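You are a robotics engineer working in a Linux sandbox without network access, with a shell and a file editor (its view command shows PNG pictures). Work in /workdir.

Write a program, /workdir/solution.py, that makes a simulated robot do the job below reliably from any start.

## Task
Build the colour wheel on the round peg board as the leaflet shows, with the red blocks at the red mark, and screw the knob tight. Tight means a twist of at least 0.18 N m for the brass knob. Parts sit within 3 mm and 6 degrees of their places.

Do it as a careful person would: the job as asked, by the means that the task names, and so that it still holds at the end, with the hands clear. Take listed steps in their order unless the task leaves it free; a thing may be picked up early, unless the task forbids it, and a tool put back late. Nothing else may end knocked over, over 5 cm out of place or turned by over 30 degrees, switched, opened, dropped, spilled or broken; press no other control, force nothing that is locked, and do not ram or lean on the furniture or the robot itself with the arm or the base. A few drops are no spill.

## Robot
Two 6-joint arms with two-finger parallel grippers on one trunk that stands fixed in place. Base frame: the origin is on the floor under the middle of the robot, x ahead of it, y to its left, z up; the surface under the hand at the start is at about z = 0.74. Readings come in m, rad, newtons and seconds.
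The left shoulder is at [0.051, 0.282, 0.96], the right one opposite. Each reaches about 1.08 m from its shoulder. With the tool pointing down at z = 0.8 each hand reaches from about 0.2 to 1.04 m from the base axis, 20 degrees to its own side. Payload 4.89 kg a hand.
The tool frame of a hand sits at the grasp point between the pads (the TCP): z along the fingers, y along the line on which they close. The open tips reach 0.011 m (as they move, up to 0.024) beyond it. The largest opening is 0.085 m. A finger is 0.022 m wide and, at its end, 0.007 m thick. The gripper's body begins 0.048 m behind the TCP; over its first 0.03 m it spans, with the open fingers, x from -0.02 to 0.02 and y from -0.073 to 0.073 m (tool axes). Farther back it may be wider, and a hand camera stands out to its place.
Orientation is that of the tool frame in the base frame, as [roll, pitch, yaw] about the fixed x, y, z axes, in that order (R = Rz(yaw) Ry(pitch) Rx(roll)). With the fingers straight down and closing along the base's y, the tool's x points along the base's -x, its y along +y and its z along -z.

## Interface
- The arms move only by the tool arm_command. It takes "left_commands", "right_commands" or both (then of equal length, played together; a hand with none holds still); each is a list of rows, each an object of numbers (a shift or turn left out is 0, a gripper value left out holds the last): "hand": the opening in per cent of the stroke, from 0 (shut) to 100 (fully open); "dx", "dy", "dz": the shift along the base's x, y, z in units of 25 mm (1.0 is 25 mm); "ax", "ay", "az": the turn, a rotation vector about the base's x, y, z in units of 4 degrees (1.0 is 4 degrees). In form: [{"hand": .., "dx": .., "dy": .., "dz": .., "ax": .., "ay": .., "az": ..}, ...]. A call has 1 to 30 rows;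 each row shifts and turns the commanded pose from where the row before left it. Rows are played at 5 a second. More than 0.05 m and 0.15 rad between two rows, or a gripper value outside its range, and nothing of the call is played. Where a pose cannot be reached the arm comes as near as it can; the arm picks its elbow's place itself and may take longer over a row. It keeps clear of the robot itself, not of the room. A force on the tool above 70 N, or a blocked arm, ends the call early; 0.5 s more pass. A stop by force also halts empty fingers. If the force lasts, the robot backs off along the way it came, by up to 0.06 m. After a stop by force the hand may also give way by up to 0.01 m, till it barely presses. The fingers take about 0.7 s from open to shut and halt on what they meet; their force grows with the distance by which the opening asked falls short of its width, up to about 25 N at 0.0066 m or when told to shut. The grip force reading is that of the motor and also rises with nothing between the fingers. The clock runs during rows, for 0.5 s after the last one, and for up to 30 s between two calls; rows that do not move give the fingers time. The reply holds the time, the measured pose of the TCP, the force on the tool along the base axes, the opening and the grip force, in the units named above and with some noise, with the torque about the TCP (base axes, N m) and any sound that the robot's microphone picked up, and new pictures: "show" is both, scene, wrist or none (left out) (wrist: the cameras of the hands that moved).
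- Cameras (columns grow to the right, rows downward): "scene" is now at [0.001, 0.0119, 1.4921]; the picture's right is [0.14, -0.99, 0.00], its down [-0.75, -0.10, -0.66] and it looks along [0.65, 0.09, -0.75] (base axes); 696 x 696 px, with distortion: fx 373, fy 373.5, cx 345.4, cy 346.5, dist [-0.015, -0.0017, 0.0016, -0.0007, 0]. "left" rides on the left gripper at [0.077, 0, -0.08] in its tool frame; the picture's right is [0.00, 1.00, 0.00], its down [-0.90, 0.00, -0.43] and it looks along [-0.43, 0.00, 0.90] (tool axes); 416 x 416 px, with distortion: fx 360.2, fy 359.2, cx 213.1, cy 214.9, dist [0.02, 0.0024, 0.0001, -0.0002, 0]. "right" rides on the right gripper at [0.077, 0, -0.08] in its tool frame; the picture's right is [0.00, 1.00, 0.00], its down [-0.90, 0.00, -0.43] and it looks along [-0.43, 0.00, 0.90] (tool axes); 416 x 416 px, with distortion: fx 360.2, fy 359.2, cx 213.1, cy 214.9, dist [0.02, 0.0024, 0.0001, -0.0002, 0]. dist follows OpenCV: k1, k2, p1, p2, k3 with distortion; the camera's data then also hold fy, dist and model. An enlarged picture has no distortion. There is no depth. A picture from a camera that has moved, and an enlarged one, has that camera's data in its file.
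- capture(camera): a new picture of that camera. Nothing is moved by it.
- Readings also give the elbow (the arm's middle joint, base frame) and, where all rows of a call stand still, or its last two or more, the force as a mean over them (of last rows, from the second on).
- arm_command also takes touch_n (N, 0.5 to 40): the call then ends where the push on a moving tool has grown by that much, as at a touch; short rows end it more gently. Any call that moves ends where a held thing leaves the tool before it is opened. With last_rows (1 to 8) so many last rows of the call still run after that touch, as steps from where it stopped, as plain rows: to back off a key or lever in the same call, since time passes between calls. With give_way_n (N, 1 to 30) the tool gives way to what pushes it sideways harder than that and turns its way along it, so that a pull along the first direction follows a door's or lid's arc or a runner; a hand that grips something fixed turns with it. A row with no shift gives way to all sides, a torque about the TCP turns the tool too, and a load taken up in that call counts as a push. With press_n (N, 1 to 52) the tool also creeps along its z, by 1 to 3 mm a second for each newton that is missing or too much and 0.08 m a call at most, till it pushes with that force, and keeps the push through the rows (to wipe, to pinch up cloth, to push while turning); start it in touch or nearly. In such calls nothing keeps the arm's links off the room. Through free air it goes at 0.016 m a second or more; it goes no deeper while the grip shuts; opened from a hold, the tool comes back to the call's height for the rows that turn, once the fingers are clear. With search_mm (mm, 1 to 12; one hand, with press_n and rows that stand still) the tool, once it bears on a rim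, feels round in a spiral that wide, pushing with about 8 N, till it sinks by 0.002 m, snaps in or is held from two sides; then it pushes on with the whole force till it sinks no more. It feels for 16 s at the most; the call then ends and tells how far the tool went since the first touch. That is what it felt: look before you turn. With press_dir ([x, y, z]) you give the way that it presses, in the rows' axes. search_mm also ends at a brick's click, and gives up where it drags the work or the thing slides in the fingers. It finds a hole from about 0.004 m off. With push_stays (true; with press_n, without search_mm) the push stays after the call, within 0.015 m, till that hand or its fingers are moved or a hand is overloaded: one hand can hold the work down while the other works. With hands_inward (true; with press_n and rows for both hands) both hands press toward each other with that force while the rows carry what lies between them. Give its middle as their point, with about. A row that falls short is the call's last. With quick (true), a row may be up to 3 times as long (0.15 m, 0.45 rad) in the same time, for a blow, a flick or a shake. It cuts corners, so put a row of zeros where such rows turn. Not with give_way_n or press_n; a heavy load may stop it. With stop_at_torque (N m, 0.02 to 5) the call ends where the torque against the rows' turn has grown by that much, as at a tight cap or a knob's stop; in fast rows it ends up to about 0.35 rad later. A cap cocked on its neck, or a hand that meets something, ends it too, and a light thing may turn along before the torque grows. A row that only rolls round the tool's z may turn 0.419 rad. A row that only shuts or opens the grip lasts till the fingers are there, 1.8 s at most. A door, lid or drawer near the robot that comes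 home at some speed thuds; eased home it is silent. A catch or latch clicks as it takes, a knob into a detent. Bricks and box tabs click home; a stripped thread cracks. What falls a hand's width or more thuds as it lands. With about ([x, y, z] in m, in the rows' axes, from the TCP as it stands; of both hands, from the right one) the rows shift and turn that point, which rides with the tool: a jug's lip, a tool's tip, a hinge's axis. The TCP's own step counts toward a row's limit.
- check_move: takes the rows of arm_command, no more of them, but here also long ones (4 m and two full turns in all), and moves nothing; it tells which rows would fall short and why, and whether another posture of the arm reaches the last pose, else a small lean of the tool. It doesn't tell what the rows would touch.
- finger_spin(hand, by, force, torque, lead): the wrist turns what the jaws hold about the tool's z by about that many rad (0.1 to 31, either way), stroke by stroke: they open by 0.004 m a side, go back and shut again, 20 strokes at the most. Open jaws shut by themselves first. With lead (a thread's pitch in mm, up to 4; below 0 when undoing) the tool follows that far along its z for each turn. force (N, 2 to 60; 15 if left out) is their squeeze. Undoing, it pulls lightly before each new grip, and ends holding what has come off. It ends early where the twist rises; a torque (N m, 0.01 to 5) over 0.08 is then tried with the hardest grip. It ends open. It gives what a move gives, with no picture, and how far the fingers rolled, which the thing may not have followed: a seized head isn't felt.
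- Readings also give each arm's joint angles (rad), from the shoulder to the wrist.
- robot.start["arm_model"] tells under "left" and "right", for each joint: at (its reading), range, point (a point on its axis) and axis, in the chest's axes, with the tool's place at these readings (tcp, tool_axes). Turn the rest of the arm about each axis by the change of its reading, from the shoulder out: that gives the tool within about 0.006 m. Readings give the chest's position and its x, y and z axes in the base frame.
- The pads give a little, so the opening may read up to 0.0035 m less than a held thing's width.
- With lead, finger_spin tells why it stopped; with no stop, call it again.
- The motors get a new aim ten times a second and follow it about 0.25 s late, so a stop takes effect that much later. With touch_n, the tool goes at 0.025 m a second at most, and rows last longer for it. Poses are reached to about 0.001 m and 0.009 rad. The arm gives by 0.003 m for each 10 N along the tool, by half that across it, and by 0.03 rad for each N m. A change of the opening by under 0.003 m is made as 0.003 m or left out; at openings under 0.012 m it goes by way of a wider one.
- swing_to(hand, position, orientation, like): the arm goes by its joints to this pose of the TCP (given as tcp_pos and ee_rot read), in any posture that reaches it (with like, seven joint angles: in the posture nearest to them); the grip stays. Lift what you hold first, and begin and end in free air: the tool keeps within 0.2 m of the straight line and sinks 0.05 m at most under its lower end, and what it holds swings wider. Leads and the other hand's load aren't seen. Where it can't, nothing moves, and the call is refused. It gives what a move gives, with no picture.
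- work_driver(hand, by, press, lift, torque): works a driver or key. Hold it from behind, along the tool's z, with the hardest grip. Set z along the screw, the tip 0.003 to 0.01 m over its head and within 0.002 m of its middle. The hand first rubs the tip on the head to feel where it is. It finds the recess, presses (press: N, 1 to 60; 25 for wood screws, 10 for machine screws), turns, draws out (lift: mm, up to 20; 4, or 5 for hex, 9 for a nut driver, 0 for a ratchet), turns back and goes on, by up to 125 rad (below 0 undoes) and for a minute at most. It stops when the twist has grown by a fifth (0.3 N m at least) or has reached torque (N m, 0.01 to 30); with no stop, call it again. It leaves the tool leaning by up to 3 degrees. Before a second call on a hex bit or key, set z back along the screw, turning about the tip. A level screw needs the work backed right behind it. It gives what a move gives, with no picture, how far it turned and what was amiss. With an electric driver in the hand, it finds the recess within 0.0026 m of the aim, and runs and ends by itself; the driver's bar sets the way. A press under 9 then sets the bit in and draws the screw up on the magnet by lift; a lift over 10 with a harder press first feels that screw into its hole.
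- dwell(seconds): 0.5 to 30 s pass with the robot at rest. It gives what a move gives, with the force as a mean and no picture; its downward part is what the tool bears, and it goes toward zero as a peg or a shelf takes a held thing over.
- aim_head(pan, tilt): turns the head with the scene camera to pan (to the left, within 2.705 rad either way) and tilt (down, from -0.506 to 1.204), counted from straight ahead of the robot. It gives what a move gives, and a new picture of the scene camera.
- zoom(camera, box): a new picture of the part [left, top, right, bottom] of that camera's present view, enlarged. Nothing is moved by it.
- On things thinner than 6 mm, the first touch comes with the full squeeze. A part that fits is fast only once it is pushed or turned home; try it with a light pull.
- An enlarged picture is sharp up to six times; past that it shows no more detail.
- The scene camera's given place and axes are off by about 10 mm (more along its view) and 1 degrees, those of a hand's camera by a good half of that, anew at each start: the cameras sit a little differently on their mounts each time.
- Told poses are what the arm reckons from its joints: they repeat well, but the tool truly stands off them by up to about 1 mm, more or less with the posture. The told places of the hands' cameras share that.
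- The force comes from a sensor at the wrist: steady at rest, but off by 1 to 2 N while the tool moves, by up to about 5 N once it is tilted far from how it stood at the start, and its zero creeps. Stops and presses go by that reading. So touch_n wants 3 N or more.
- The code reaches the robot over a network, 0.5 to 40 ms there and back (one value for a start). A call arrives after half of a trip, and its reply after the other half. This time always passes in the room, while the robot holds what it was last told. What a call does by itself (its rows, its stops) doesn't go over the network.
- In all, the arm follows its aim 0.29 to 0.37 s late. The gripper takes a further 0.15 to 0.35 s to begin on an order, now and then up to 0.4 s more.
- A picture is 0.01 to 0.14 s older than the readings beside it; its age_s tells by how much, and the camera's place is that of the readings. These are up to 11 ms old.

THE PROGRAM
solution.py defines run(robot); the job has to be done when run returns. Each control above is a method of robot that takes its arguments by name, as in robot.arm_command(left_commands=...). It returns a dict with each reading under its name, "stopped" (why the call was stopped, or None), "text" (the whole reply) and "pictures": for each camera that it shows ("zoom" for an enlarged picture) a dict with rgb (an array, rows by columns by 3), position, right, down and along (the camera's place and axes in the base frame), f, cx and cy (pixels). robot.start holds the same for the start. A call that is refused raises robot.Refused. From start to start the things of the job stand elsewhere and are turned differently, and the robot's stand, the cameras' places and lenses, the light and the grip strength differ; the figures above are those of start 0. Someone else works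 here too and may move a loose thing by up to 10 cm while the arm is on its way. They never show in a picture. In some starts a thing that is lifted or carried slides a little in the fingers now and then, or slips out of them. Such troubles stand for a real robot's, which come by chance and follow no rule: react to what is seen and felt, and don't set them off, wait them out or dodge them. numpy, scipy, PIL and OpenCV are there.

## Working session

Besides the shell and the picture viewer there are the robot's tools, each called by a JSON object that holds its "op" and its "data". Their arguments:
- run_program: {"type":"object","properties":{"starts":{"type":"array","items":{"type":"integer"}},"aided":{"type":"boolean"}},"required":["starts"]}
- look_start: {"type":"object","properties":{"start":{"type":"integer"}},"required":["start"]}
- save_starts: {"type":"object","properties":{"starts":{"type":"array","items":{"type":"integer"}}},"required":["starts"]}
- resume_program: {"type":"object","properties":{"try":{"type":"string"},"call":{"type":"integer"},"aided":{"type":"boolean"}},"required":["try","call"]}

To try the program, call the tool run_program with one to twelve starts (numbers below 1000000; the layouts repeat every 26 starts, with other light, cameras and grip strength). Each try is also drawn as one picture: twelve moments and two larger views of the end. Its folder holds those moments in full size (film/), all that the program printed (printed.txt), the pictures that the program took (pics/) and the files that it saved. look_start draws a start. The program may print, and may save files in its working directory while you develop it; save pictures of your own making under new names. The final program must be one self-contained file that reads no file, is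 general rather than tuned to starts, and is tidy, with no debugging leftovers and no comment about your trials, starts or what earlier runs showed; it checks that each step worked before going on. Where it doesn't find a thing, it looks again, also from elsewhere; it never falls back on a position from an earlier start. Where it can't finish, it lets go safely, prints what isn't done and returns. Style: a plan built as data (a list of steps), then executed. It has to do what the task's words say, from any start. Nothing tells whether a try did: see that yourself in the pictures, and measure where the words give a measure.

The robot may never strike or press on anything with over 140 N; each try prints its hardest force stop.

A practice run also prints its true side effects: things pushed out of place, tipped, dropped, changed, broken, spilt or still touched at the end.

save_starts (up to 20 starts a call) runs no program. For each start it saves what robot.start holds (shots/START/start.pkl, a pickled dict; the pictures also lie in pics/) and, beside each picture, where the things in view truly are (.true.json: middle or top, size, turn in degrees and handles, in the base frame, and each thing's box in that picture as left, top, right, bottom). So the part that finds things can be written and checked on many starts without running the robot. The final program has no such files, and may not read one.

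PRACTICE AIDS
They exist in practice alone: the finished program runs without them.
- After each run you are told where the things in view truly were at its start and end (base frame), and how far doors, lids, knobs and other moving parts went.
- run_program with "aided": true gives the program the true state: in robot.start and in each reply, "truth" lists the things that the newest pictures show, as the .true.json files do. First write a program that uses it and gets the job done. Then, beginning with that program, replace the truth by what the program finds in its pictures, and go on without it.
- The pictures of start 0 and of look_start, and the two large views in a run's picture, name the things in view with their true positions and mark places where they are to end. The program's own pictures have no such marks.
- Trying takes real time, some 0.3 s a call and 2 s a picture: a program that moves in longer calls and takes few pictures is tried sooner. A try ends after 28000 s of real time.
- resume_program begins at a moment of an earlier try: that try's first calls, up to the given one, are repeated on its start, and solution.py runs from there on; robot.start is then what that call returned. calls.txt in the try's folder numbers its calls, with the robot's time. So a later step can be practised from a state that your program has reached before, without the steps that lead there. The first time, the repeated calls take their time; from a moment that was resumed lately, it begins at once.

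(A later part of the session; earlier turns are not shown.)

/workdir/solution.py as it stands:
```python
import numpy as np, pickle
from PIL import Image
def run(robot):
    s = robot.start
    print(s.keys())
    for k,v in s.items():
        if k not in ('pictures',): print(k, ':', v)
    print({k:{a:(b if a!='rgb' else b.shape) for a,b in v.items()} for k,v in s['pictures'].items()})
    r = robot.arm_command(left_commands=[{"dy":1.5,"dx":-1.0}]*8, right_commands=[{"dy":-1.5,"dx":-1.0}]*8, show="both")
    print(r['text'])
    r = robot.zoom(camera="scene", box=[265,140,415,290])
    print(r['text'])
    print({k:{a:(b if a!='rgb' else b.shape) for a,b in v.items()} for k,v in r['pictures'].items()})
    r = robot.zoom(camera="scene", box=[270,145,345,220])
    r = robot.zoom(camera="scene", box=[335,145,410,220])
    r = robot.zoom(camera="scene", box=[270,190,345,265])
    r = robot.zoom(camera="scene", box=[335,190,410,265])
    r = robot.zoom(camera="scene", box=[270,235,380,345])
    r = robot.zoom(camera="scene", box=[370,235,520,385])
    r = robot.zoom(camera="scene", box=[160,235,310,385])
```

View /workdir/pics/leaf.png

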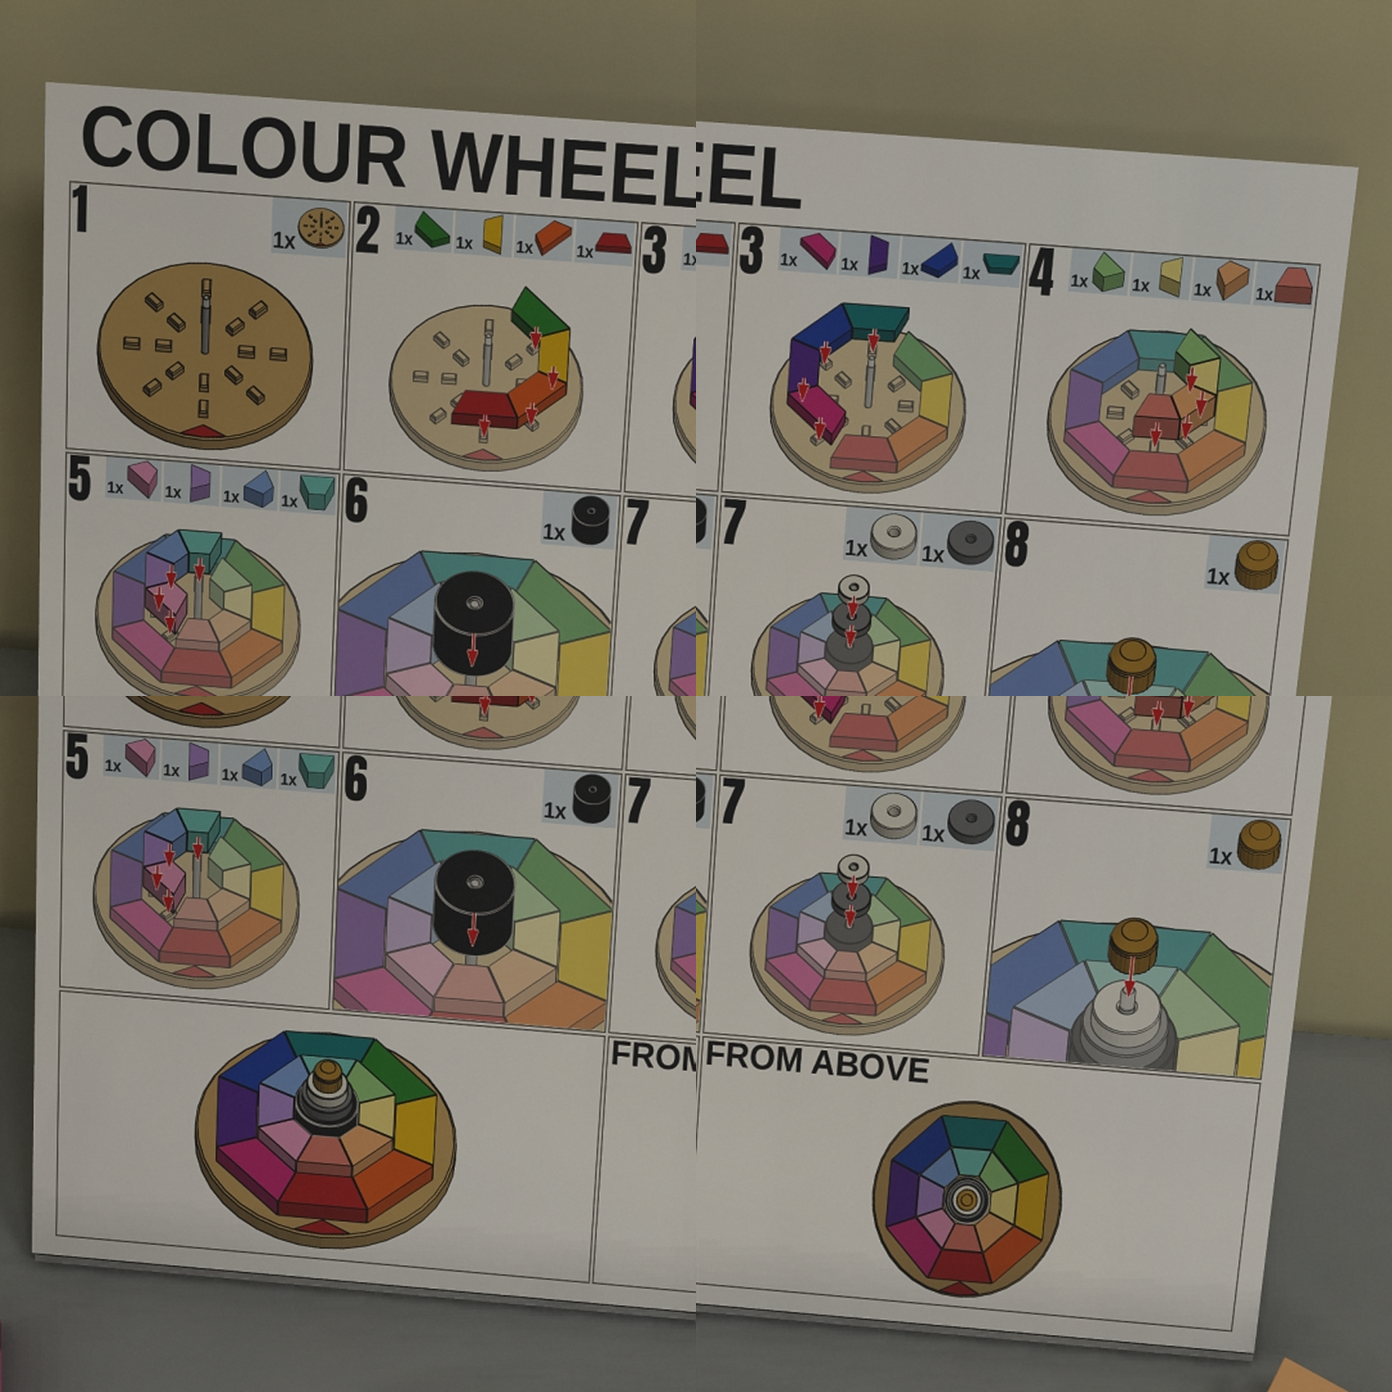

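View /workdir/pics/starts.png

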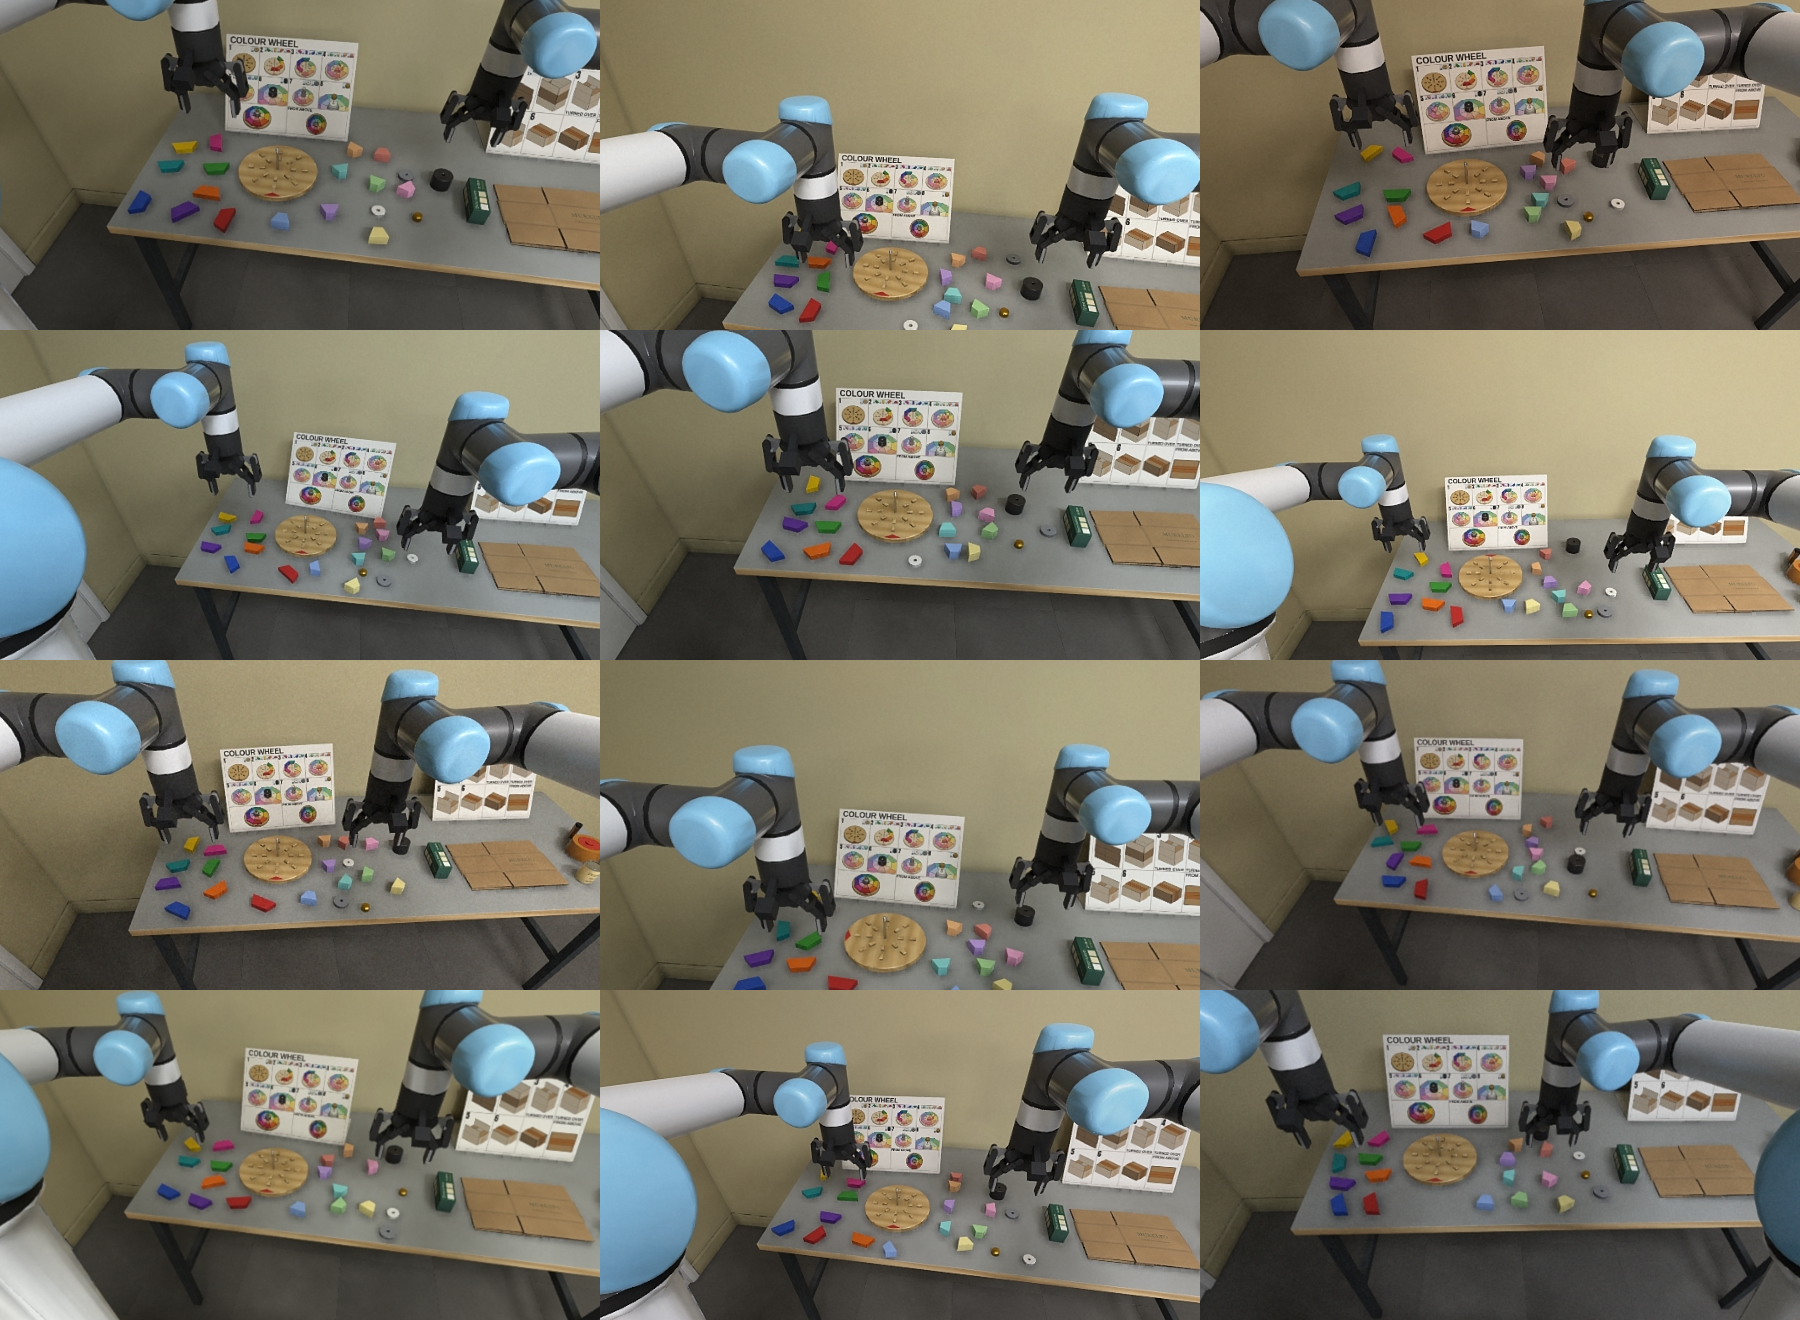

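```bash
cd /workdir; cat > lay.py <<'EOF'
import json, numpy as np, glob
for i in range(12):
    th={}
    for c in ('scene','left','right'):
        for t in json.load(open(f'shots/{i}/pics/000_{c}.true.json'))['things']:
            th[t['name']]=t
    L=np.array([.06,.42]);R=np.array([.06,-.42])
    b=th['round peg board']
    print(i,'board',b['centre'],b['yaw'],'dL %.3f dR %.3f'%(np.linalg.norm(b['centre'][:2]-L),np.linalg.norm(b['centre'][:2]-R)), len(th))
    s=''
    for n,t in th.items():
        if n=='round peg board': continue
        p=np.array(t['centre'][:2])
        dl,dr=np.linalg.norm(p-L),np.linalg.norm(p-R)
        if 'block' not in n and i<12: print('   ',n,t['centre'],t['size'])
        if dl>0.91: s+=' %s(%.2f,%.2f L%.2f R%.2f);'%(n.replace(' block',''),p[0],p[1],dl,dr)
    print('   ',s)
EOF
python3 lay.py
```

```text
0 board [0.854, 0.179, 0.79] -88.0 dL 0.830 dR 0.995 16
     pale red(0.98,-0.14 L1.07 R0.96); pale orange(0.99,-0.04 L1.04 R1.00); pale green(0.84,-0.12 L0.94 R0.83); pale teal(0.88,-0.01 L0.93 R0.91);
1 board [0.852, 0.175, 0.79] -93.0 dL 0.829 dR 0.991 16
     deep yellow(1.04,0.53 L0.99 R1.37); pale red(0.99,-0.11 L1.07 R0.98); pale orange(0.94,-0.03 L0.99 R0.96);
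2 board [0.839, 0.011, 0.79] -90.0 dL 0.880 dR 0.890 16
     deep yellow(1.04,0.32 L0.98 R1.23); deep pink(1.01,0.22 L0.97 R1.15); pale red(0.90,-0.30 L1.11 R0.85); pale orange(0.94,-0.22 L1.09 R0.90); pale teal(0.75,-0.19 L0.92 R0.73); pale purple(0.88,-0.18 L1.01 R0.85);
3 board [0.907, 0.13, 0.79] -90.0 dL 0.895 dR 1.010 16
     deep yellow(0.98,0.48 L0.92 R1.28); deep pink(1.00,0.34 L0.94 R1.21); pale red(1.01,-0.15 L1.11 R0.99); pale orange(0.97,-0.09 L1.04 R0.97); pale green(0.82,-0.17 L0.97 R0.80); pale purple(0.88,-0.09 L0.96 R0.88);
4 board [0.877, 0.063, 0.79] -90.0 dL 0.892 dR 0.949 16
     deep yellow(1.02,0.36 L0.96 R1.23); pale red(1.01,-0.21 L1.14 R0.98); pale orange(0.99,-0.12 L1.07 R0.98); pale green(0.81,-0.23 L1.00 R0.78); pale teal(0.81,-0.10 L0.92 R0.82); pale purple(0.92,-0.13 L1.02 R0.90);
5 board [0.862, 0.047, 0.79] 90.0 dL 0.884 dR 0.928 16
     deep yellow(0.97,0.33 L0.92 R1.18); pale red(0.98,-0.18 L1.10 R0.95); pale orange(0.89,-0.13 L0.99 R0.88); pale teal(0.74,-0.19 L0.92 R0.72); pale purple(0.82,-0.17 L0.96 R0.80);
6 board [0.858, 0.008, 0.79] -94.0 dL 0.898 dR 0.906 16
     pale red(0.93,-0.24 L1.09 R0.89); pale orange(0.94,-0.17 L1.06 R0.91); pale yellow(0.69,-0.38 L1.02 R0.63); pale green(0.75,-0.29 L0.99 R0.70); pale teal(0.72,-0.21 L0.91 R0.69); pale purple(0.80,-0.17 L0.95 R0.78);
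7 board [0.85, 0.115, 0.79] 179.0 dL 0.847 dR 0.954 16
     deep yellow(1.07,0.37 L1.01 R1.28); deep pink(0.97,0.33 L0.92 R1.18); pale red(0.91,-0.18 L1.04 R0.88); pale orange(0.91,-0.09 L0.99 R0.92); pale green(0.76,-0.17 L0.91 R0.74); pale purple(0.84,-0.15 L0.97 R0.82);
8 board [0.832, 0.176, 0.79] -89.0 dL 0.810 dR 0.975 16
     pale red(1.03,-0.08 L1.10 R1.03); pale orange(0.97,-0.01 L1.01 R1.00); pale purple(0.90,-0.03 L0.96 R0.93);
9 board [0.83, 0.22, 0.79] -90.0 dL 0.796 dR 1.001 16
     pale red(0.91,0.04 L0.93 R0.96); pale orange(0.98,-0.03 L1.02 R1.00);
10 board [0.816, 0.158, 0.79] -88.0 dL 0.800 dR 0.952 16
     deep yellow(0.98,0.49 L0.93 R1.30); pale red(1.02,-0.05 L1.07 R1.02); pale orange(0.96,-0.04 L1.01 R0.97);
11 board [0.854, 0.153, 0.79] -93.0 dL 0.838 dR 0.979 16
     pale red(0.88,-0.20 L1.03 R0.85); pale orange(0.91,-0.10 L1.00 R0.91); pale purple(0.84,-0.07 L0.92 R0.86);
```

```bash
mkdir -p /workdir/dev; cd /workdir/dev; cat > lib0.py <<'EOF'
import numpy as np, pickle, cv2, time
from scipy.spatial.transform import Rotation as Rot
np.set_printoptions(precision=4, suppress=True, linewidth=160)
DEG=np.pi/180
def rv(v): return Rot.from_rotvec(np.asarray(v,float)).as_matrix()
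def down(yaw=0.0, lean=0.0, tilt=0.0):
    R0=np.diag([-1.,1.,-1.])
    return rv([0,0,yaw])@R0@rv([0,lean,0])@rv([tilt,0,0])
class Bot:
    def __init__(s,robot):
        s.r=robot; s.last=robot.start; s.log=[]; s.n=0
    def pose(s,h):
        return np.array(s.last[h+'_tcp_pos']), Rot.from_euler('xyz',s.last[h+'_ee_rot']).as_matrix()
    def call(s,name,**kw):
        t=time.time()
        r=getattr(s.r,name)(**kw)
        if 'left_tcp_pos' in r: s.last=r
        s.n+=1
        return r
    def move(s,h,p,R=None,hand=None,step=0.04,astep=0.12,rest=0,**kw):
        p0,R0=s.pose(h)
        if R is None: R=R0
        d=np.asarray(p,float)-p0; w=Rot.from_matrix(R@R0.T).as_rotvec()
        n=int(max(1,np.ceil(np.linalg.norm(d)/step),np.ceil(np.linalg.norm(w)/astep)))
        row=dict(zip(('dx','dy','dz','ax','ay','az'),[*(d/n/0.025),*(w/n/(4*DEG))]))
        row={k:float(v) for k,v in row.items()}
        if hand is not None: row['hand']=hand
        rows=[row]*n+[{}]*rest
        for i in range(0,len(rows),30):
            r=s.call('arm_command',**{h+'_commands':rows[i:i+30]},**kw)
            if r['stopped']: break
        p1,R1=s.pose(h)
        print(s.n,'move',h,np.array(p),'err mm',(p1-p)*1000,'deg',Rot.from_matrix(R1@R.T).as_rotvec()/DEG,'F',r[h+'_force'],'gap',r[h+'_finger_gap'],'t',r['t'],r['stopped'] or '')
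        return r
    def grip(s,h,v):
        r=s.call('arm_command',**{h+'_commands':[{'hand':v}]})
        print(s.n,'grip',h,v,r[h+'_finger_gap'],r[h+'_gripper_force'],r[h+'_force'],r['t'],r['stopped'] or '')
        return r
    def shot(s,cam,box=None,tag=''):
        r=s.call('zoom',camera=cam,box=box) if box else s.call('capture',camera=cam)
        pic=r['pictures']['zoom' if box else cam]
        s.log.append(dict(cam=cam,tag=tag,pic=pic,state={k:v for k,v in s.last.items() if k not in('pictures','text')},box=box))
        print(s.n,'shot',cam,box,tag,list(r.keys())[:6],r['text'][:100])
        return pic
    def save(s): pickle.dump(s.log,open('log.pkl','wb'))
EOF
cat > e1.py <<'EOF'
def run(robot):
    b=Bot(robot)
    C=np.array([0.854,0.179,0.758])
    b.move('right',[0.55,-0.45,1.0],down(0))
    b.move('left',[0.80,0.179,0.95],down(0))
    b.shot('left'); b.shot('left',[108,108,308,308])
    b.move('left',[0.83,0.179,0.88],down(0))
    b.move('left',[0.83,0.179,0.88],down(0))
    b.shot('left'); b.shot('left',[138,138,288,288]); b.shot('left',[173,100,253,180])
    b.move('left',[0.854,0.179,0.90],down(90*DEG))
    b.shot('left'); b.shot('left',[108,108,308,308])
    b.move('left',[0.854,0.179,0.90],down(0))
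    b.move('left',[0.854,0.179,0.90],down(-90*DEG))
    b.shot('left'); b.shot('left',[108,108,308,308])
    b.shot('scene',[240,150,400,310])
    b.grip('left',38)
    b.shot('scene',[240,150,400,310])
    b.shot('left')
    b.move('left',[0.854,0.179,0.90],down(0))
    b.shot('scene',[270,180,390,300])
    b.grip('left',0)
    b.shot('scene',[270,180,390,300])
    b.shot('left')
    b.grip('left',100)
    b.move('left',[0.70,0.179,0.86],down(0,-35*DEG))
    b.shot('left')
    b.save()
EOF
cat lib0.py e1.py > ../solution.py
```

```text
(no output)
```

{"op": "run_program", "data": {"starts": [0]}}

```text
start 0: the program ran to its end; ended at 27 s after 28 calls; force stops 0; side effects: none; picture: runs/003_start0/film.png
truly, at the start (base frame, m): round peg board middle [0.854, 0.179, 0.79], turned -88.0 degrees; deep red block middle [0.643, 0.291, 0.749], turned 172.0 degrees; deep orange block middle [0.736, 0.362, 0.749], turned 87.0 degrees; deep yellow block middle [0.927, 0.499, 0.749], turned -74.0 degrees; deep green block middle [0.841, 0.369, 0.749], turned -78.0 degrees; deep teal block middle [0.831, 0.511, 0.749], turned -77.0 degrees; deep blue block middle [0.67, 0.537, 0.749], turned -1.0 degrees; deep purple block middle [0.656, 0.41, 0.749], turned 135.0 degrees; deep pink block middle [0.967, 0.405, 0.749], turned -164.0 degrees; pale red block middle [0.98, -0.136, 0.755], turned 89.0 degrees; pale orange block middle [0.987, -0.044, 0.755], turned -126.0 degrees; pale yellow block middle [0.64, -0.121, 0.755], turned 95.0 degrees; pale green block middle [0.836, -0.115, 0.755], turned -109.0 degrees; pale teal block middle [0.878, -0.012, 0.755], turned -68.0 degrees; pale blue block middle [0.653, 0.135, 0.755], turned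 87.0 degrees; pale purple block middle [0.705, 0.01, 0.755], turned -79.0 degrees
truly, at the end (base frame, m): round peg board middle [0.854, 0.179, 0.79], turned -88.0 degrees; deep red block middle [0.643, 0.291, 0.749], turned 172.0 degrees; deep yellow block middle [0.927, 0.499, 0.749], turned -74.0 degrees; deep green block middle [0.841, 0.369, 0.749], turned -78.0 degrees; deep teal block middle [0.831, 0.511, 0.749], turned -77.0 degrees; deep blue block middle [0.67, 0.537, 0.749], turned -1.0 degrees; deep purple block middle [0.656, 0.41, 0.749], turned 135.0 degrees; deep pink block middle [0.967, 0.405, 0.749], turned -164.0 degrees; pale red block middle [0.98, -0.136, 0.755], turned 89.0 degrees; pale orange block middle [0.987, -0.044, 0.755], turned -126.0 degrees; pale yellow block middle [0.64, -0.121, 0.755], turned 95.0 degrees; pale green block middle [0.836, -0.115, 0.755], turned -109.0 degrees; pale teal block middle [0.878, -0.012, 0.755], turned -68.0 degrees; pale blue block middle [0.653, 0.135, 0.755], turned 87.0 degrees; pale purple block middle [0.705, 0.01, 0.755], turned -79.0 degrees; pale pink block middle [0.825, -0.207, 0.755], turned -51.0 degrees
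[0.5, 0.2, 0.1] gap 0.0851 t 6.1 
7 shot left None  ['stopped', 'text', 'taken', 'pictures'] taken
8 shot left [138, 138, 288, 288]  ['stopped', 'text', '2.77 times; it has an f, cx and cy of its own', 'pictures'] 2.77 times; it has an f, cx and cy of its own
9 shot left [173, 100, 253, 180]  ['stopped', 'text', '5.20 times; it has an f, cx and cy of its own', 'pictures'] 5.20 times; it has an f, cx and cy of its own
10 move left [0.854 0.179 0.9  ] err mm [-0.8  0.4  0.8] deg [ 0.0001  0.0913 -0.069 ] F [0.3, 0.0, 0.0] gap 0.0851 t 9.7 
11 shot left None  ['stopped', 'text', 'taken', 'pictures'] taken
12 shot left [108, 108, 308, 308]  ['stopped', 'text', '2.08 times; it has an f, cx and cy of its own', 'pictures'] 2.08 times; it has an f, cx and cy of its own
13 move left [0.854 0.179 0.9  ] err mm [ 0.6  0.2 -0.2] deg [-0.3204 -0.0006  0.2058] F [0.3, 0.4, 0.3] gap 0.0851 t 13.3 
14 move left [0.854 0.179 0.9  ] err mm [ 0.8  0.1 -0.2] deg [-0.2865 -0.0913  0.0119] F [0.4, -0.4, -0.6] gap 0.0851 t 16.8 
15 shot left None  ['stopped', 'text', 'taken', 'pictures'] taken
16 shot left [108, 108, 308, 308]  ['stopped', 'text', '2.08 times; it has an f, cx and cy of its own', 'pictures'] 2.08 times; it has an f, cx and cy of its own
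17 shot scene [240, 150, 400, 310]  ['stopped', 'text', '4.31 times; it has an f, cx and cy of its own', 'pictures'] 4.31 times; it has an f, cx and cy of its own
18 grip left 38 0.0329 0.1 [0.5, 0.0, -0.7] 18.4 
19 shot scene [240, 150, 400, 310]  ['stopped', 'text', '4.31 times; it has an f, cx and cy of its own', 'pictures'] 4.31 times; it has an f, cx and cy of its own
20 shot left None  ['stopped', 'text', 'taken', 'pictures'] taken
21 move left [0.854 0.179 0.9  ] err mm [-0.2  0.1 -0.1] deg [-0.2059  0.1718  0.0236] F [0.5, -0.3, 0.4] gap 0.0329 t 22.0 
22 shot scene [270, 180, 390, 300]  ['stopped', 'text', '5.76 times; it has an f, cx and cy of its own', 'pictures'] 5.76 times; it has an f, cx and cy of its own
23 grip left 0 0.0 20.2 [0.5, 0.0, -0.1] 23.5 
24 shot scene [270, 180, 390, 300]  ['stopped', 'text', '5.76 times; it has an f, cx and cy of its own', 'pictures'] 5.76 times; it has an f, cx and cy of its own
25 shot left None  ['stopped', 'text', 'taken', 'pictures'] taken
26 grip left 100 0.0851 0.0 [0.6, -0.1, 0.2] 25.5 
27 move left [0.7   0.179 0.86 ] err mm [ 0.   0.5 -0.3] deg [ 0.0747 -0.0078 -0.0389] F [-1.1, -0.6, -0.5] gap 0.0851 t 27.4 
28 shot left None  ['stopped', 'text', 'taken', 'pictures'] taken
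```

```bash
cd /workdir; cat runs/003_start0/printed.txt | grep -v shot; ls runs/003_start0 runs/003_start0/pics | grep -v json | tr '\n' ' '; cat > dev/mont.py <<'EOF'
import sys
from PIL import Image, ImageDraw
def mont(files,out,cols=3,size=416):
    rows=(len(files)+cols-1)//cols
    W=Image.new('RGB',(cols*size,rows*size))
    for i,f in enumerate(files):
        im=Image.open(f).convert('RGB').resize((size,size),Image.LANCZOS)
        ImageDraw.Draw(im).text((3,3),f.split('/')[-1][:-4],fill=(255,255,0))
        W.paste(im,((i%cols)*size,(i//cols)*size))
    W.save(out)
if __name__=='__main__':
    mont(sys.argv[4:],sys.argv[1],int(sys.argv[2]),int(sys.argv[3]))
EOF
cd runs/003_start0/pics; python3 /workdir/dev/mont.py /workdir/pics/m.png 4 416 $(ls *.png | tail -n +4)
```

```text
1 move right [ 0.55 -0.45  1.  ] err mm [-0.1  0.5 -0.2] deg [ 0.0913 -0.1146  0.034 ] F [0.0, -0.2, -0.4] gap 0.0851 t 1.9 
2 move left [0.8   0.179 0.95 ] err mm [-0.2  0.   0. ] deg [0.0912 0.1146 0.0339] F [0.0, 0.3, -0.1] gap 0.0851 t 4.1 
5 move left [0.83  0.179 0.88 ] err mm [ 0.7  0.4 -0.2] deg [0.0233 0.     0.034 ] F [0.2, 0.6, 0.3] gap 0.0851 t 5.2 
6 move left [0.83  0.179 0.88 ] err mm [ 0.5  0.5 -0.6] deg [0.0233 0.     0.034 ] F [0.5, 0.2, 0.1] gap 0.0851 t 6.1 
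10 move left [0.854 0.179 0.9  ] err mm [-0.8  0.4  0.8] deg [ 0.0001  0.0913 -0.069 ] F [0.3, 0.0, 0.0] gap 0.0851 t 9.7 
13 move left [0.854 0.179 0.9  ] err mm [ 0.6  0.2 -0.2] deg [-0.3204 -0.0006  0.2058] F [0.3, 0.4, 0.3] gap 0.0851 t 13.3 
14 move left [0.854 0.179 0.9  ] err mm [ 0.8  0.1 -0.2] deg [-0.2865 -0.0913  0.0119] F [0.4, -0.4, -0.6] gap 0.0851 t 16.8 
18 grip left 38 0.0329 0.1 [0.5, 0.0, -0.7] 18.4 
21 move left [0.854 0.179 0.9  ] err mm [-0.2  0.1 -0.1] deg [-0.2059  0.1718  0.0236] F [0.5, -0.3, 0.4] gap 0.0329 t 22.0 
23 grip left 0 0.0 20.2 [0.5, 0.0, -0.1] 23.5 
26 grip left 100 0.0851 0.0 [0.6, -0.1, 0.2] 25.5 
27 move left [0.7   0.179 0.86 ] err mm [ 0.   0.5 -0.3] deg [ 0.0747 -0.0078 -0.0389] F [-1.1, -0.6, -0.5] gap 0.0851 t 27.4 
runs/003_start0: calls.txt film film.png log.pkl pics printed.txt solution.py  runs/003_start0/pics: 000_left.png 000_right.png 000_scene.png 003_left.png 004_zoom.png 008_left.png 009_zoom.png 010_zoom.png 012_left.png 013_zoom.png 017_left.png 018_zoom.png 019_zoom.png 022_zoom.png 023_left.png 025_zoom.png 028_zoom.png 029_left.png 032_left.png 
```

View /workdir/pics/m.png

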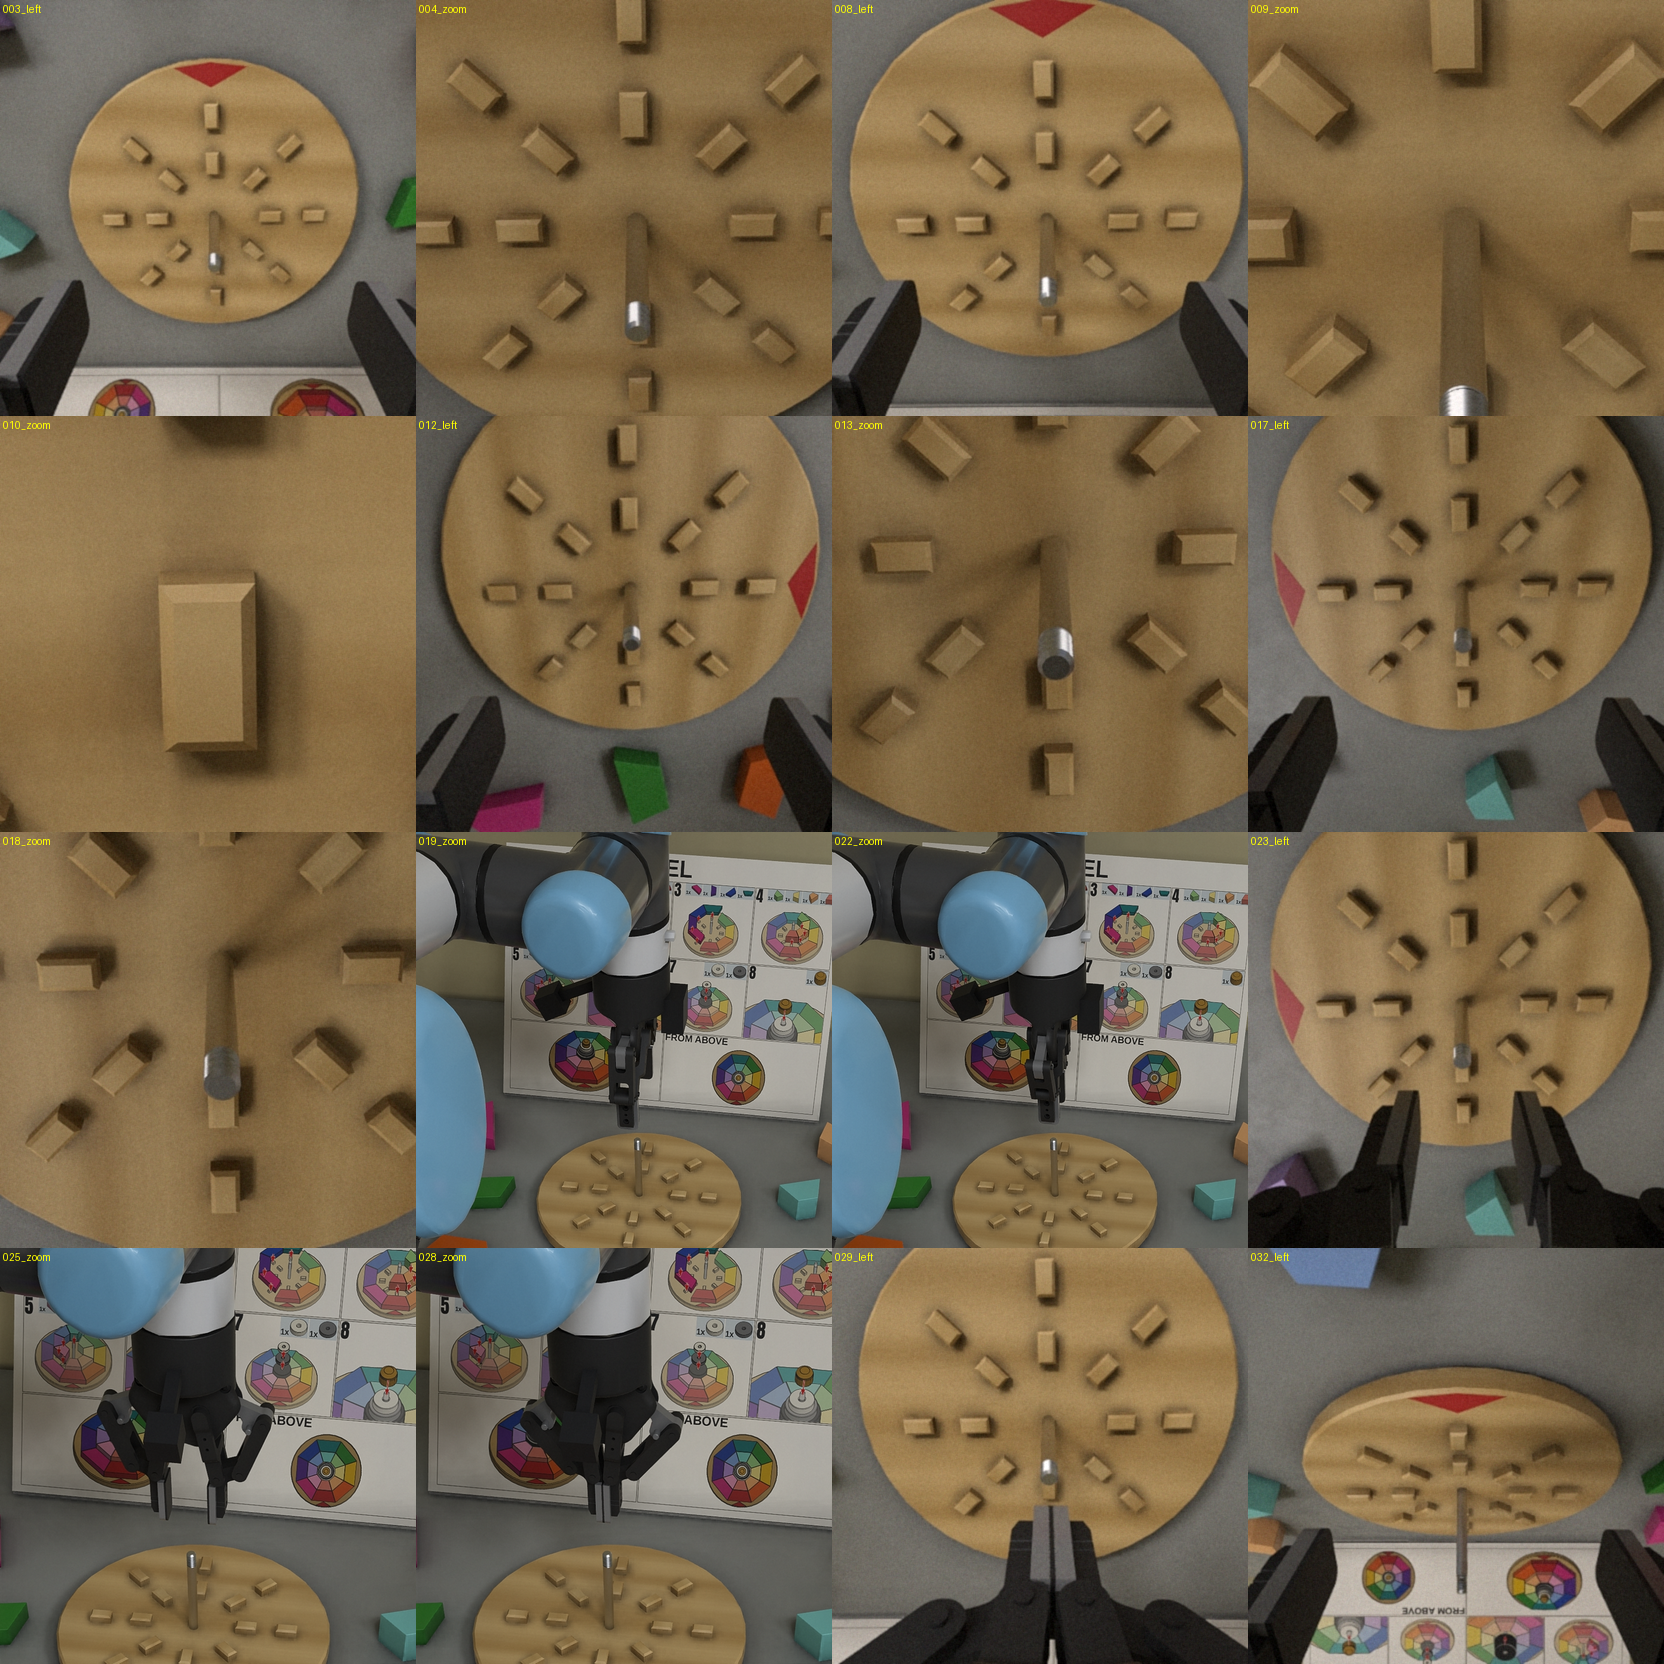

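```bash
cd /workdir/dev; cat > e2.py <<'EOF'
def run(robot):
    b=Bot(robot)
    C=np.array([0.854,0.179,0.758])
    b.move('right',[0.55,-0.45,1.0],down(0))
    b.move('left',[0.75,0.25,0.85],down(0),hand=0)
    # table height
    b.move('left',[0.72,0.25,0.775],down(0))
    r=b.move('left',[0.72,0.25,0.755],down(0),touch_n=4,step=0.002); print(r['text'])
    b.move('left',[0.72,0.25,0.83],down(0))
    a=(182+22.5)*DEG; P=C+0.095*np.array([np.cos(a),np.sin(a),0])
    b.move('left',[P[0],P[1],0.80],down(0))
    r=b.move('left',[P[0],P[1],0.765],down(0),touch_n=4,step=0.002)
    b.move('left',[P[0],P[1],0.81],down(0))
    a=(182)*DEG; P=C+0.082*np.array([np.cos(a),np.sin(a),0])
    b.move('left',[P[0],P[1],0.80],down(0))
    r=b.move('left',[P[0],P[1],0.765],down(0),touch_n=4,step=0.002)
    b.move('left',[P[0],P[1],0.89],down(0))
    b.move('left',[C[0],C[1],0.875],down(0))
    r=b.move('left',[C[0],C[1],0.85],down(0),touch_n=4,step=0.002)
    b.move('left',[C[0],C[1],0.89],down(0))
    # pick deep orange
    B=np.array([0.736,0.362,0.74]); R=down((87-180)*DEG)
    b.move('left',B+[0,0,0.10],R,hand=62)
    b.shot('left'); b.shot('left',[108,108,308,308])
    b.move('left',B+[0,0,0.0232+0.008],R,step=0.02)
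    b.shot('left')
    b.grip('left',0)
    b.shot('left')
    b.move('left',B+[0,0,0.2],R)
    b.shot('left'); b.shot('left',[128,200,298,370])
    # show underside to the right hand camera
    Rs=rv([-85*DEG,0,0])@down(0)
    b.move('left',[0.7,0.10,1.0],down(0))
    b.move('left',[0.7,0.05,1.0],Rs)
    Rr=rv([90*DEG,0,0])@down(0,25*DEG)
    b.move('right',[0.72,-0.3,1.0],Rr)
    b.move('right',[0.73,-0.10,1.0],Rr)
    b.shot('right'); b.shot('right',[133,133,293,293])
    b.shot('scene')
    b.move('right',[0.72,-0.3,1.0],Rr)
    b.move('left',[0.7,0.10,1.0],down(0))
    # place at the orange peg
    a=(182+45)*DEG; P=C+0.082*np.array([np.cos(a),np.sin(a),0])
    R=down((87-180+(227-177))*DEG)
    b.move('left',[P[0],P[1],0.89],R)
    b.move('left',[P[0],P[1],0.805],R)
    b.shot('left')
    r=b.move('left',[P[0],P[1],0.78],R,touch_n=6,step=0.002); print(r['text'])
    b.shot('left')
    b.grip('left',50)
    b.move('left',[P[0],P[1],0.89],R)
    b.shot('left')
    b.move('left',[P[0],P[1],0.89],down(0),hand=0)
    # push the board
    b.move('left',[C[0],C[1]+0.135,0.85],down(0))
    b.move('left',[C[0],C[1]+0.135,0.77],down(0),step=0.02)
    r=b.move('left',[C[0],C[1]+0.115,0.77],down(0),touch_n=15,step=0.002); print(r['text'])
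    b.move('left',[C[0],C[1]+0.135,0.85],down(0))
    b.shot('left')
    b.save()
EOF
sed -i "s/print(s.n,'shot',cam,box,tag,list(r.keys())\[:6\],r\['text'\]\[:100\])/pass/" lib0.py
cat lib0.py e2.py > ../solution.py
```

```text
(no output)
```

{"op": "run_program", "data": {"starts": [0], "aided": true}}

```text
start 0: the program ran to its end; ended at 68 s after 47 calls; force stops 0; side effects: none; picture: runs/004_start0/film.png
truly, at the start (base frame, m): round peg board middle [0.854, 0.179, 0.79], turned -88.0 degrees; deep red block middle [0.643, 0.291, 0.749], turned 172.0 degrees; deep orange block middle [0.736, 0.362, 0.749], turned 87.0 degrees; deep yellow block middle [0.927, 0.499, 0.749], turned -74.0 degrees; deep green block middle [0.841, 0.369, 0.749], turned -78.0 degrees; deep teal block middle [0.831, 0.511, 0.749], turned -77.0 degrees; deep blue block middle [0.67, 0.537, 0.749], turned -1.0 degrees; deep purple block middle [0.656, 0.41, 0.749], turned 135.0 degrees; deep pink block middle [0.967, 0.405, 0.749], turned -164.0 degrees; pale red block middle [0.98, -0.136, 0.755], turned 89.0 degrees; pale orange block middle [0.987, -0.044, 0.755], turned -126.0 degrees; pale yellow block middle [0.64, -0.121, 0.755], turned 95.0 degrees; pale green block middle [0.836, -0.115, 0.755], turned -109.0 degrees; pale teal block middle [0.878, -0.012, 0.755], turned -68.0 degrees; pale blue block middle [0.653, 0.135, 0.755], turned 87.0 degrees; pale purple block middle [0.705, 0.01, 0.755], turned -79.0 degrees
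truly, at the end (base frame, m): round peg board middle [0.854, 0.164, 0.79], turned -88.0 degrees; deep red block middle [0.643, 0.291, 0.749], turned 172.0 degrees; deep orange block middle [0.798, 0.105, 0.769], turned 137.0 degrees; deep yellow block middle [0.927, 0.499, 0.749], turned -74.0 degrees; deep green block middle [0.841, 0.369, 0.749], turned -78.0 degrees; deep teal block middle [0.831, 0.511, 0.749], turned -77.0 degrees; deep blue block middle [0.67, 0.537, 0.749], turned -1.0 degrees; deep purple block middle [0.656, 0.41, 0.749], turned 135.0 degrees; deep pink block middle [0.967, 0.405, 0.749], turned -164.0 degrees; pale red block middle [0.98, -0.136, 0.755], turned 89.0 degrees; pale orange block middle [0.987, -0.044, 0.755], turned -126.0 degrees; pale yellow block middle [0.64, -0.121, 0.755], turned 95.0 degrees; pale green block middle [0.836, -0.115, 0.755], turned -109.0 degrees; pale teal block middle [0.878, -0.012, 0.755], turned -68.0 degrees; pale blue block middle [0.653, 0.135, 0.755], turned 87.0 degrees; pale purple block middle [0.705, 0.01, 0.755], turned -79.0 degrees
left_ee_rot: [3.138, 0.0, 2.388]
left_force: [0.0, 0.9, 0.4]
left_torque: [0.0, 0.13, 0.0]
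left_finger_gap: 0.0363
left_gripper_force: 25.3
left_joint angles: [0.218, 0.915, 0.0, 1.134, 2.051, 1.574, -0.536]
left_elbow: [0.3871, 0.3401, 1.2192]
right_tcp_pos: [0.7205, -0.2997, 1.0003]
right_ee_rot: [1.571, 0.0, -2.709]
right_force: [0.1, -5.5, 5.0]
right_torque: [-0.69, -0.29, -0.21]
right_finger_gap: 0.0851
right_gripper_force: 0.1
right_joint angles: [-0.305, 1.059, 0.0, 0.684, 0.173, 0.738, -1.571]
right_elbow: [0.416, -0.5249, 1.168]
left joints allow a turn about the tool's z of: [2.443, -3.491]
chest position: [0.0, 0.0001, 0.9601]
chest axes: [[1.0, 0.0, 0.0], [0.0, 1.0, 0.0], [0.0, 0.0, 1.0]]
head pan, tilt: [0.136, 0.855]
stopped in row 7 (left hand): the force on the tool changed by as much as was asked; the commanded pose now lies on the row's line, as far along as the tool got
39 grip left 50 0.0425 0.0 [0.1, 0.3, 0.2] 56.7 
40 move left [0.7981 0.119  0.89  ] err mm [ 0.0239 -0.029  -0.5   ] deg [ 0.0116  0.146  -0.1776] F [0.3, 0.3, -0.3] gap 0.0425 t 58.0 
42 move left [0.7981 0.119  0.89  ] err mm [-0.1761 -0.029   0.5   ] deg [-0.2055 -0.1152  0.3202] F [0.2, 0.0, -0.4] gap 0.0 t 60.2 
43 move left [0.854 0.314 0.85 ] err mm [-0.2 -0.3  0.2] deg [-0.0338  0.1147 -0.2058] F [0.0, -0.3, -0.2] gap 0.0 t 62.1 
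44 move left [0.854 0.314 0.77 ] err mm [-0.1  0.   0.5] deg [ 0.2066 -0.2859  0.3209] F [0.3, -0.1, 0.5] gap 0.0 t 63.8 
45 move left [0.854 0.294 0.77 ] err mm [0.  2.6 0.7] deg [ 0.0913  0.1145 -0.0913] F [0.0, 4.9, 1.3] gap 0.0 t 66.7 
t: 66.7
left_tcp_pos: [0.854, 0.2966, 0.7707]
left_ee_rot: [3.14, -0.002, 3.14]
left_force: [0.0, 4.9, 1.3]
left_torque: [0.03, 0.03, -0.02]
left_finger_gap: 0.0
left_gripper_force: 18.0
left_joint angles: [-0.012, 0.965, 0.0, 1.11, 2.073, 1.573, -0.014]
left_elbow: [0.409, 0.418, 1.202]
right_tcp_pos: [0.7204, -0.2997, 1.0004]
right_ee_rot: [1.571, 0.0, -2.709]
right_force: [0.3, -4.9, 4.6]
right_torque: [-0.65, -0.28, -0.15]
right_finger_gap: 0.0851
right_gripper_force: 0.0
right_joint angles: [-0.305, 1.059, 0.0, 0.684, 0.173, 0.738, -1.571]
right_elbow: [0.416, -0.5249, 1.168]
left joints allow a turn about the tool's z of: [2.967, -2.967]
chest position: [0.0, 0.0002, 0.9601]
chest axes: [[1.0, 0.0, 0.0], [0.0, 1.0, -0.0001], [0.0, 0.0001, 1.0]]
head pan, tilt: [0.136, 0.855]
46 move left [0.854 0.314 0.85 ] err mm [-0.3 -1.6 -0.1] deg [-0.0913  0.0001 -0.0913] F [0.5, -0.1, -0.6] gap 0.0 t 68.0
```

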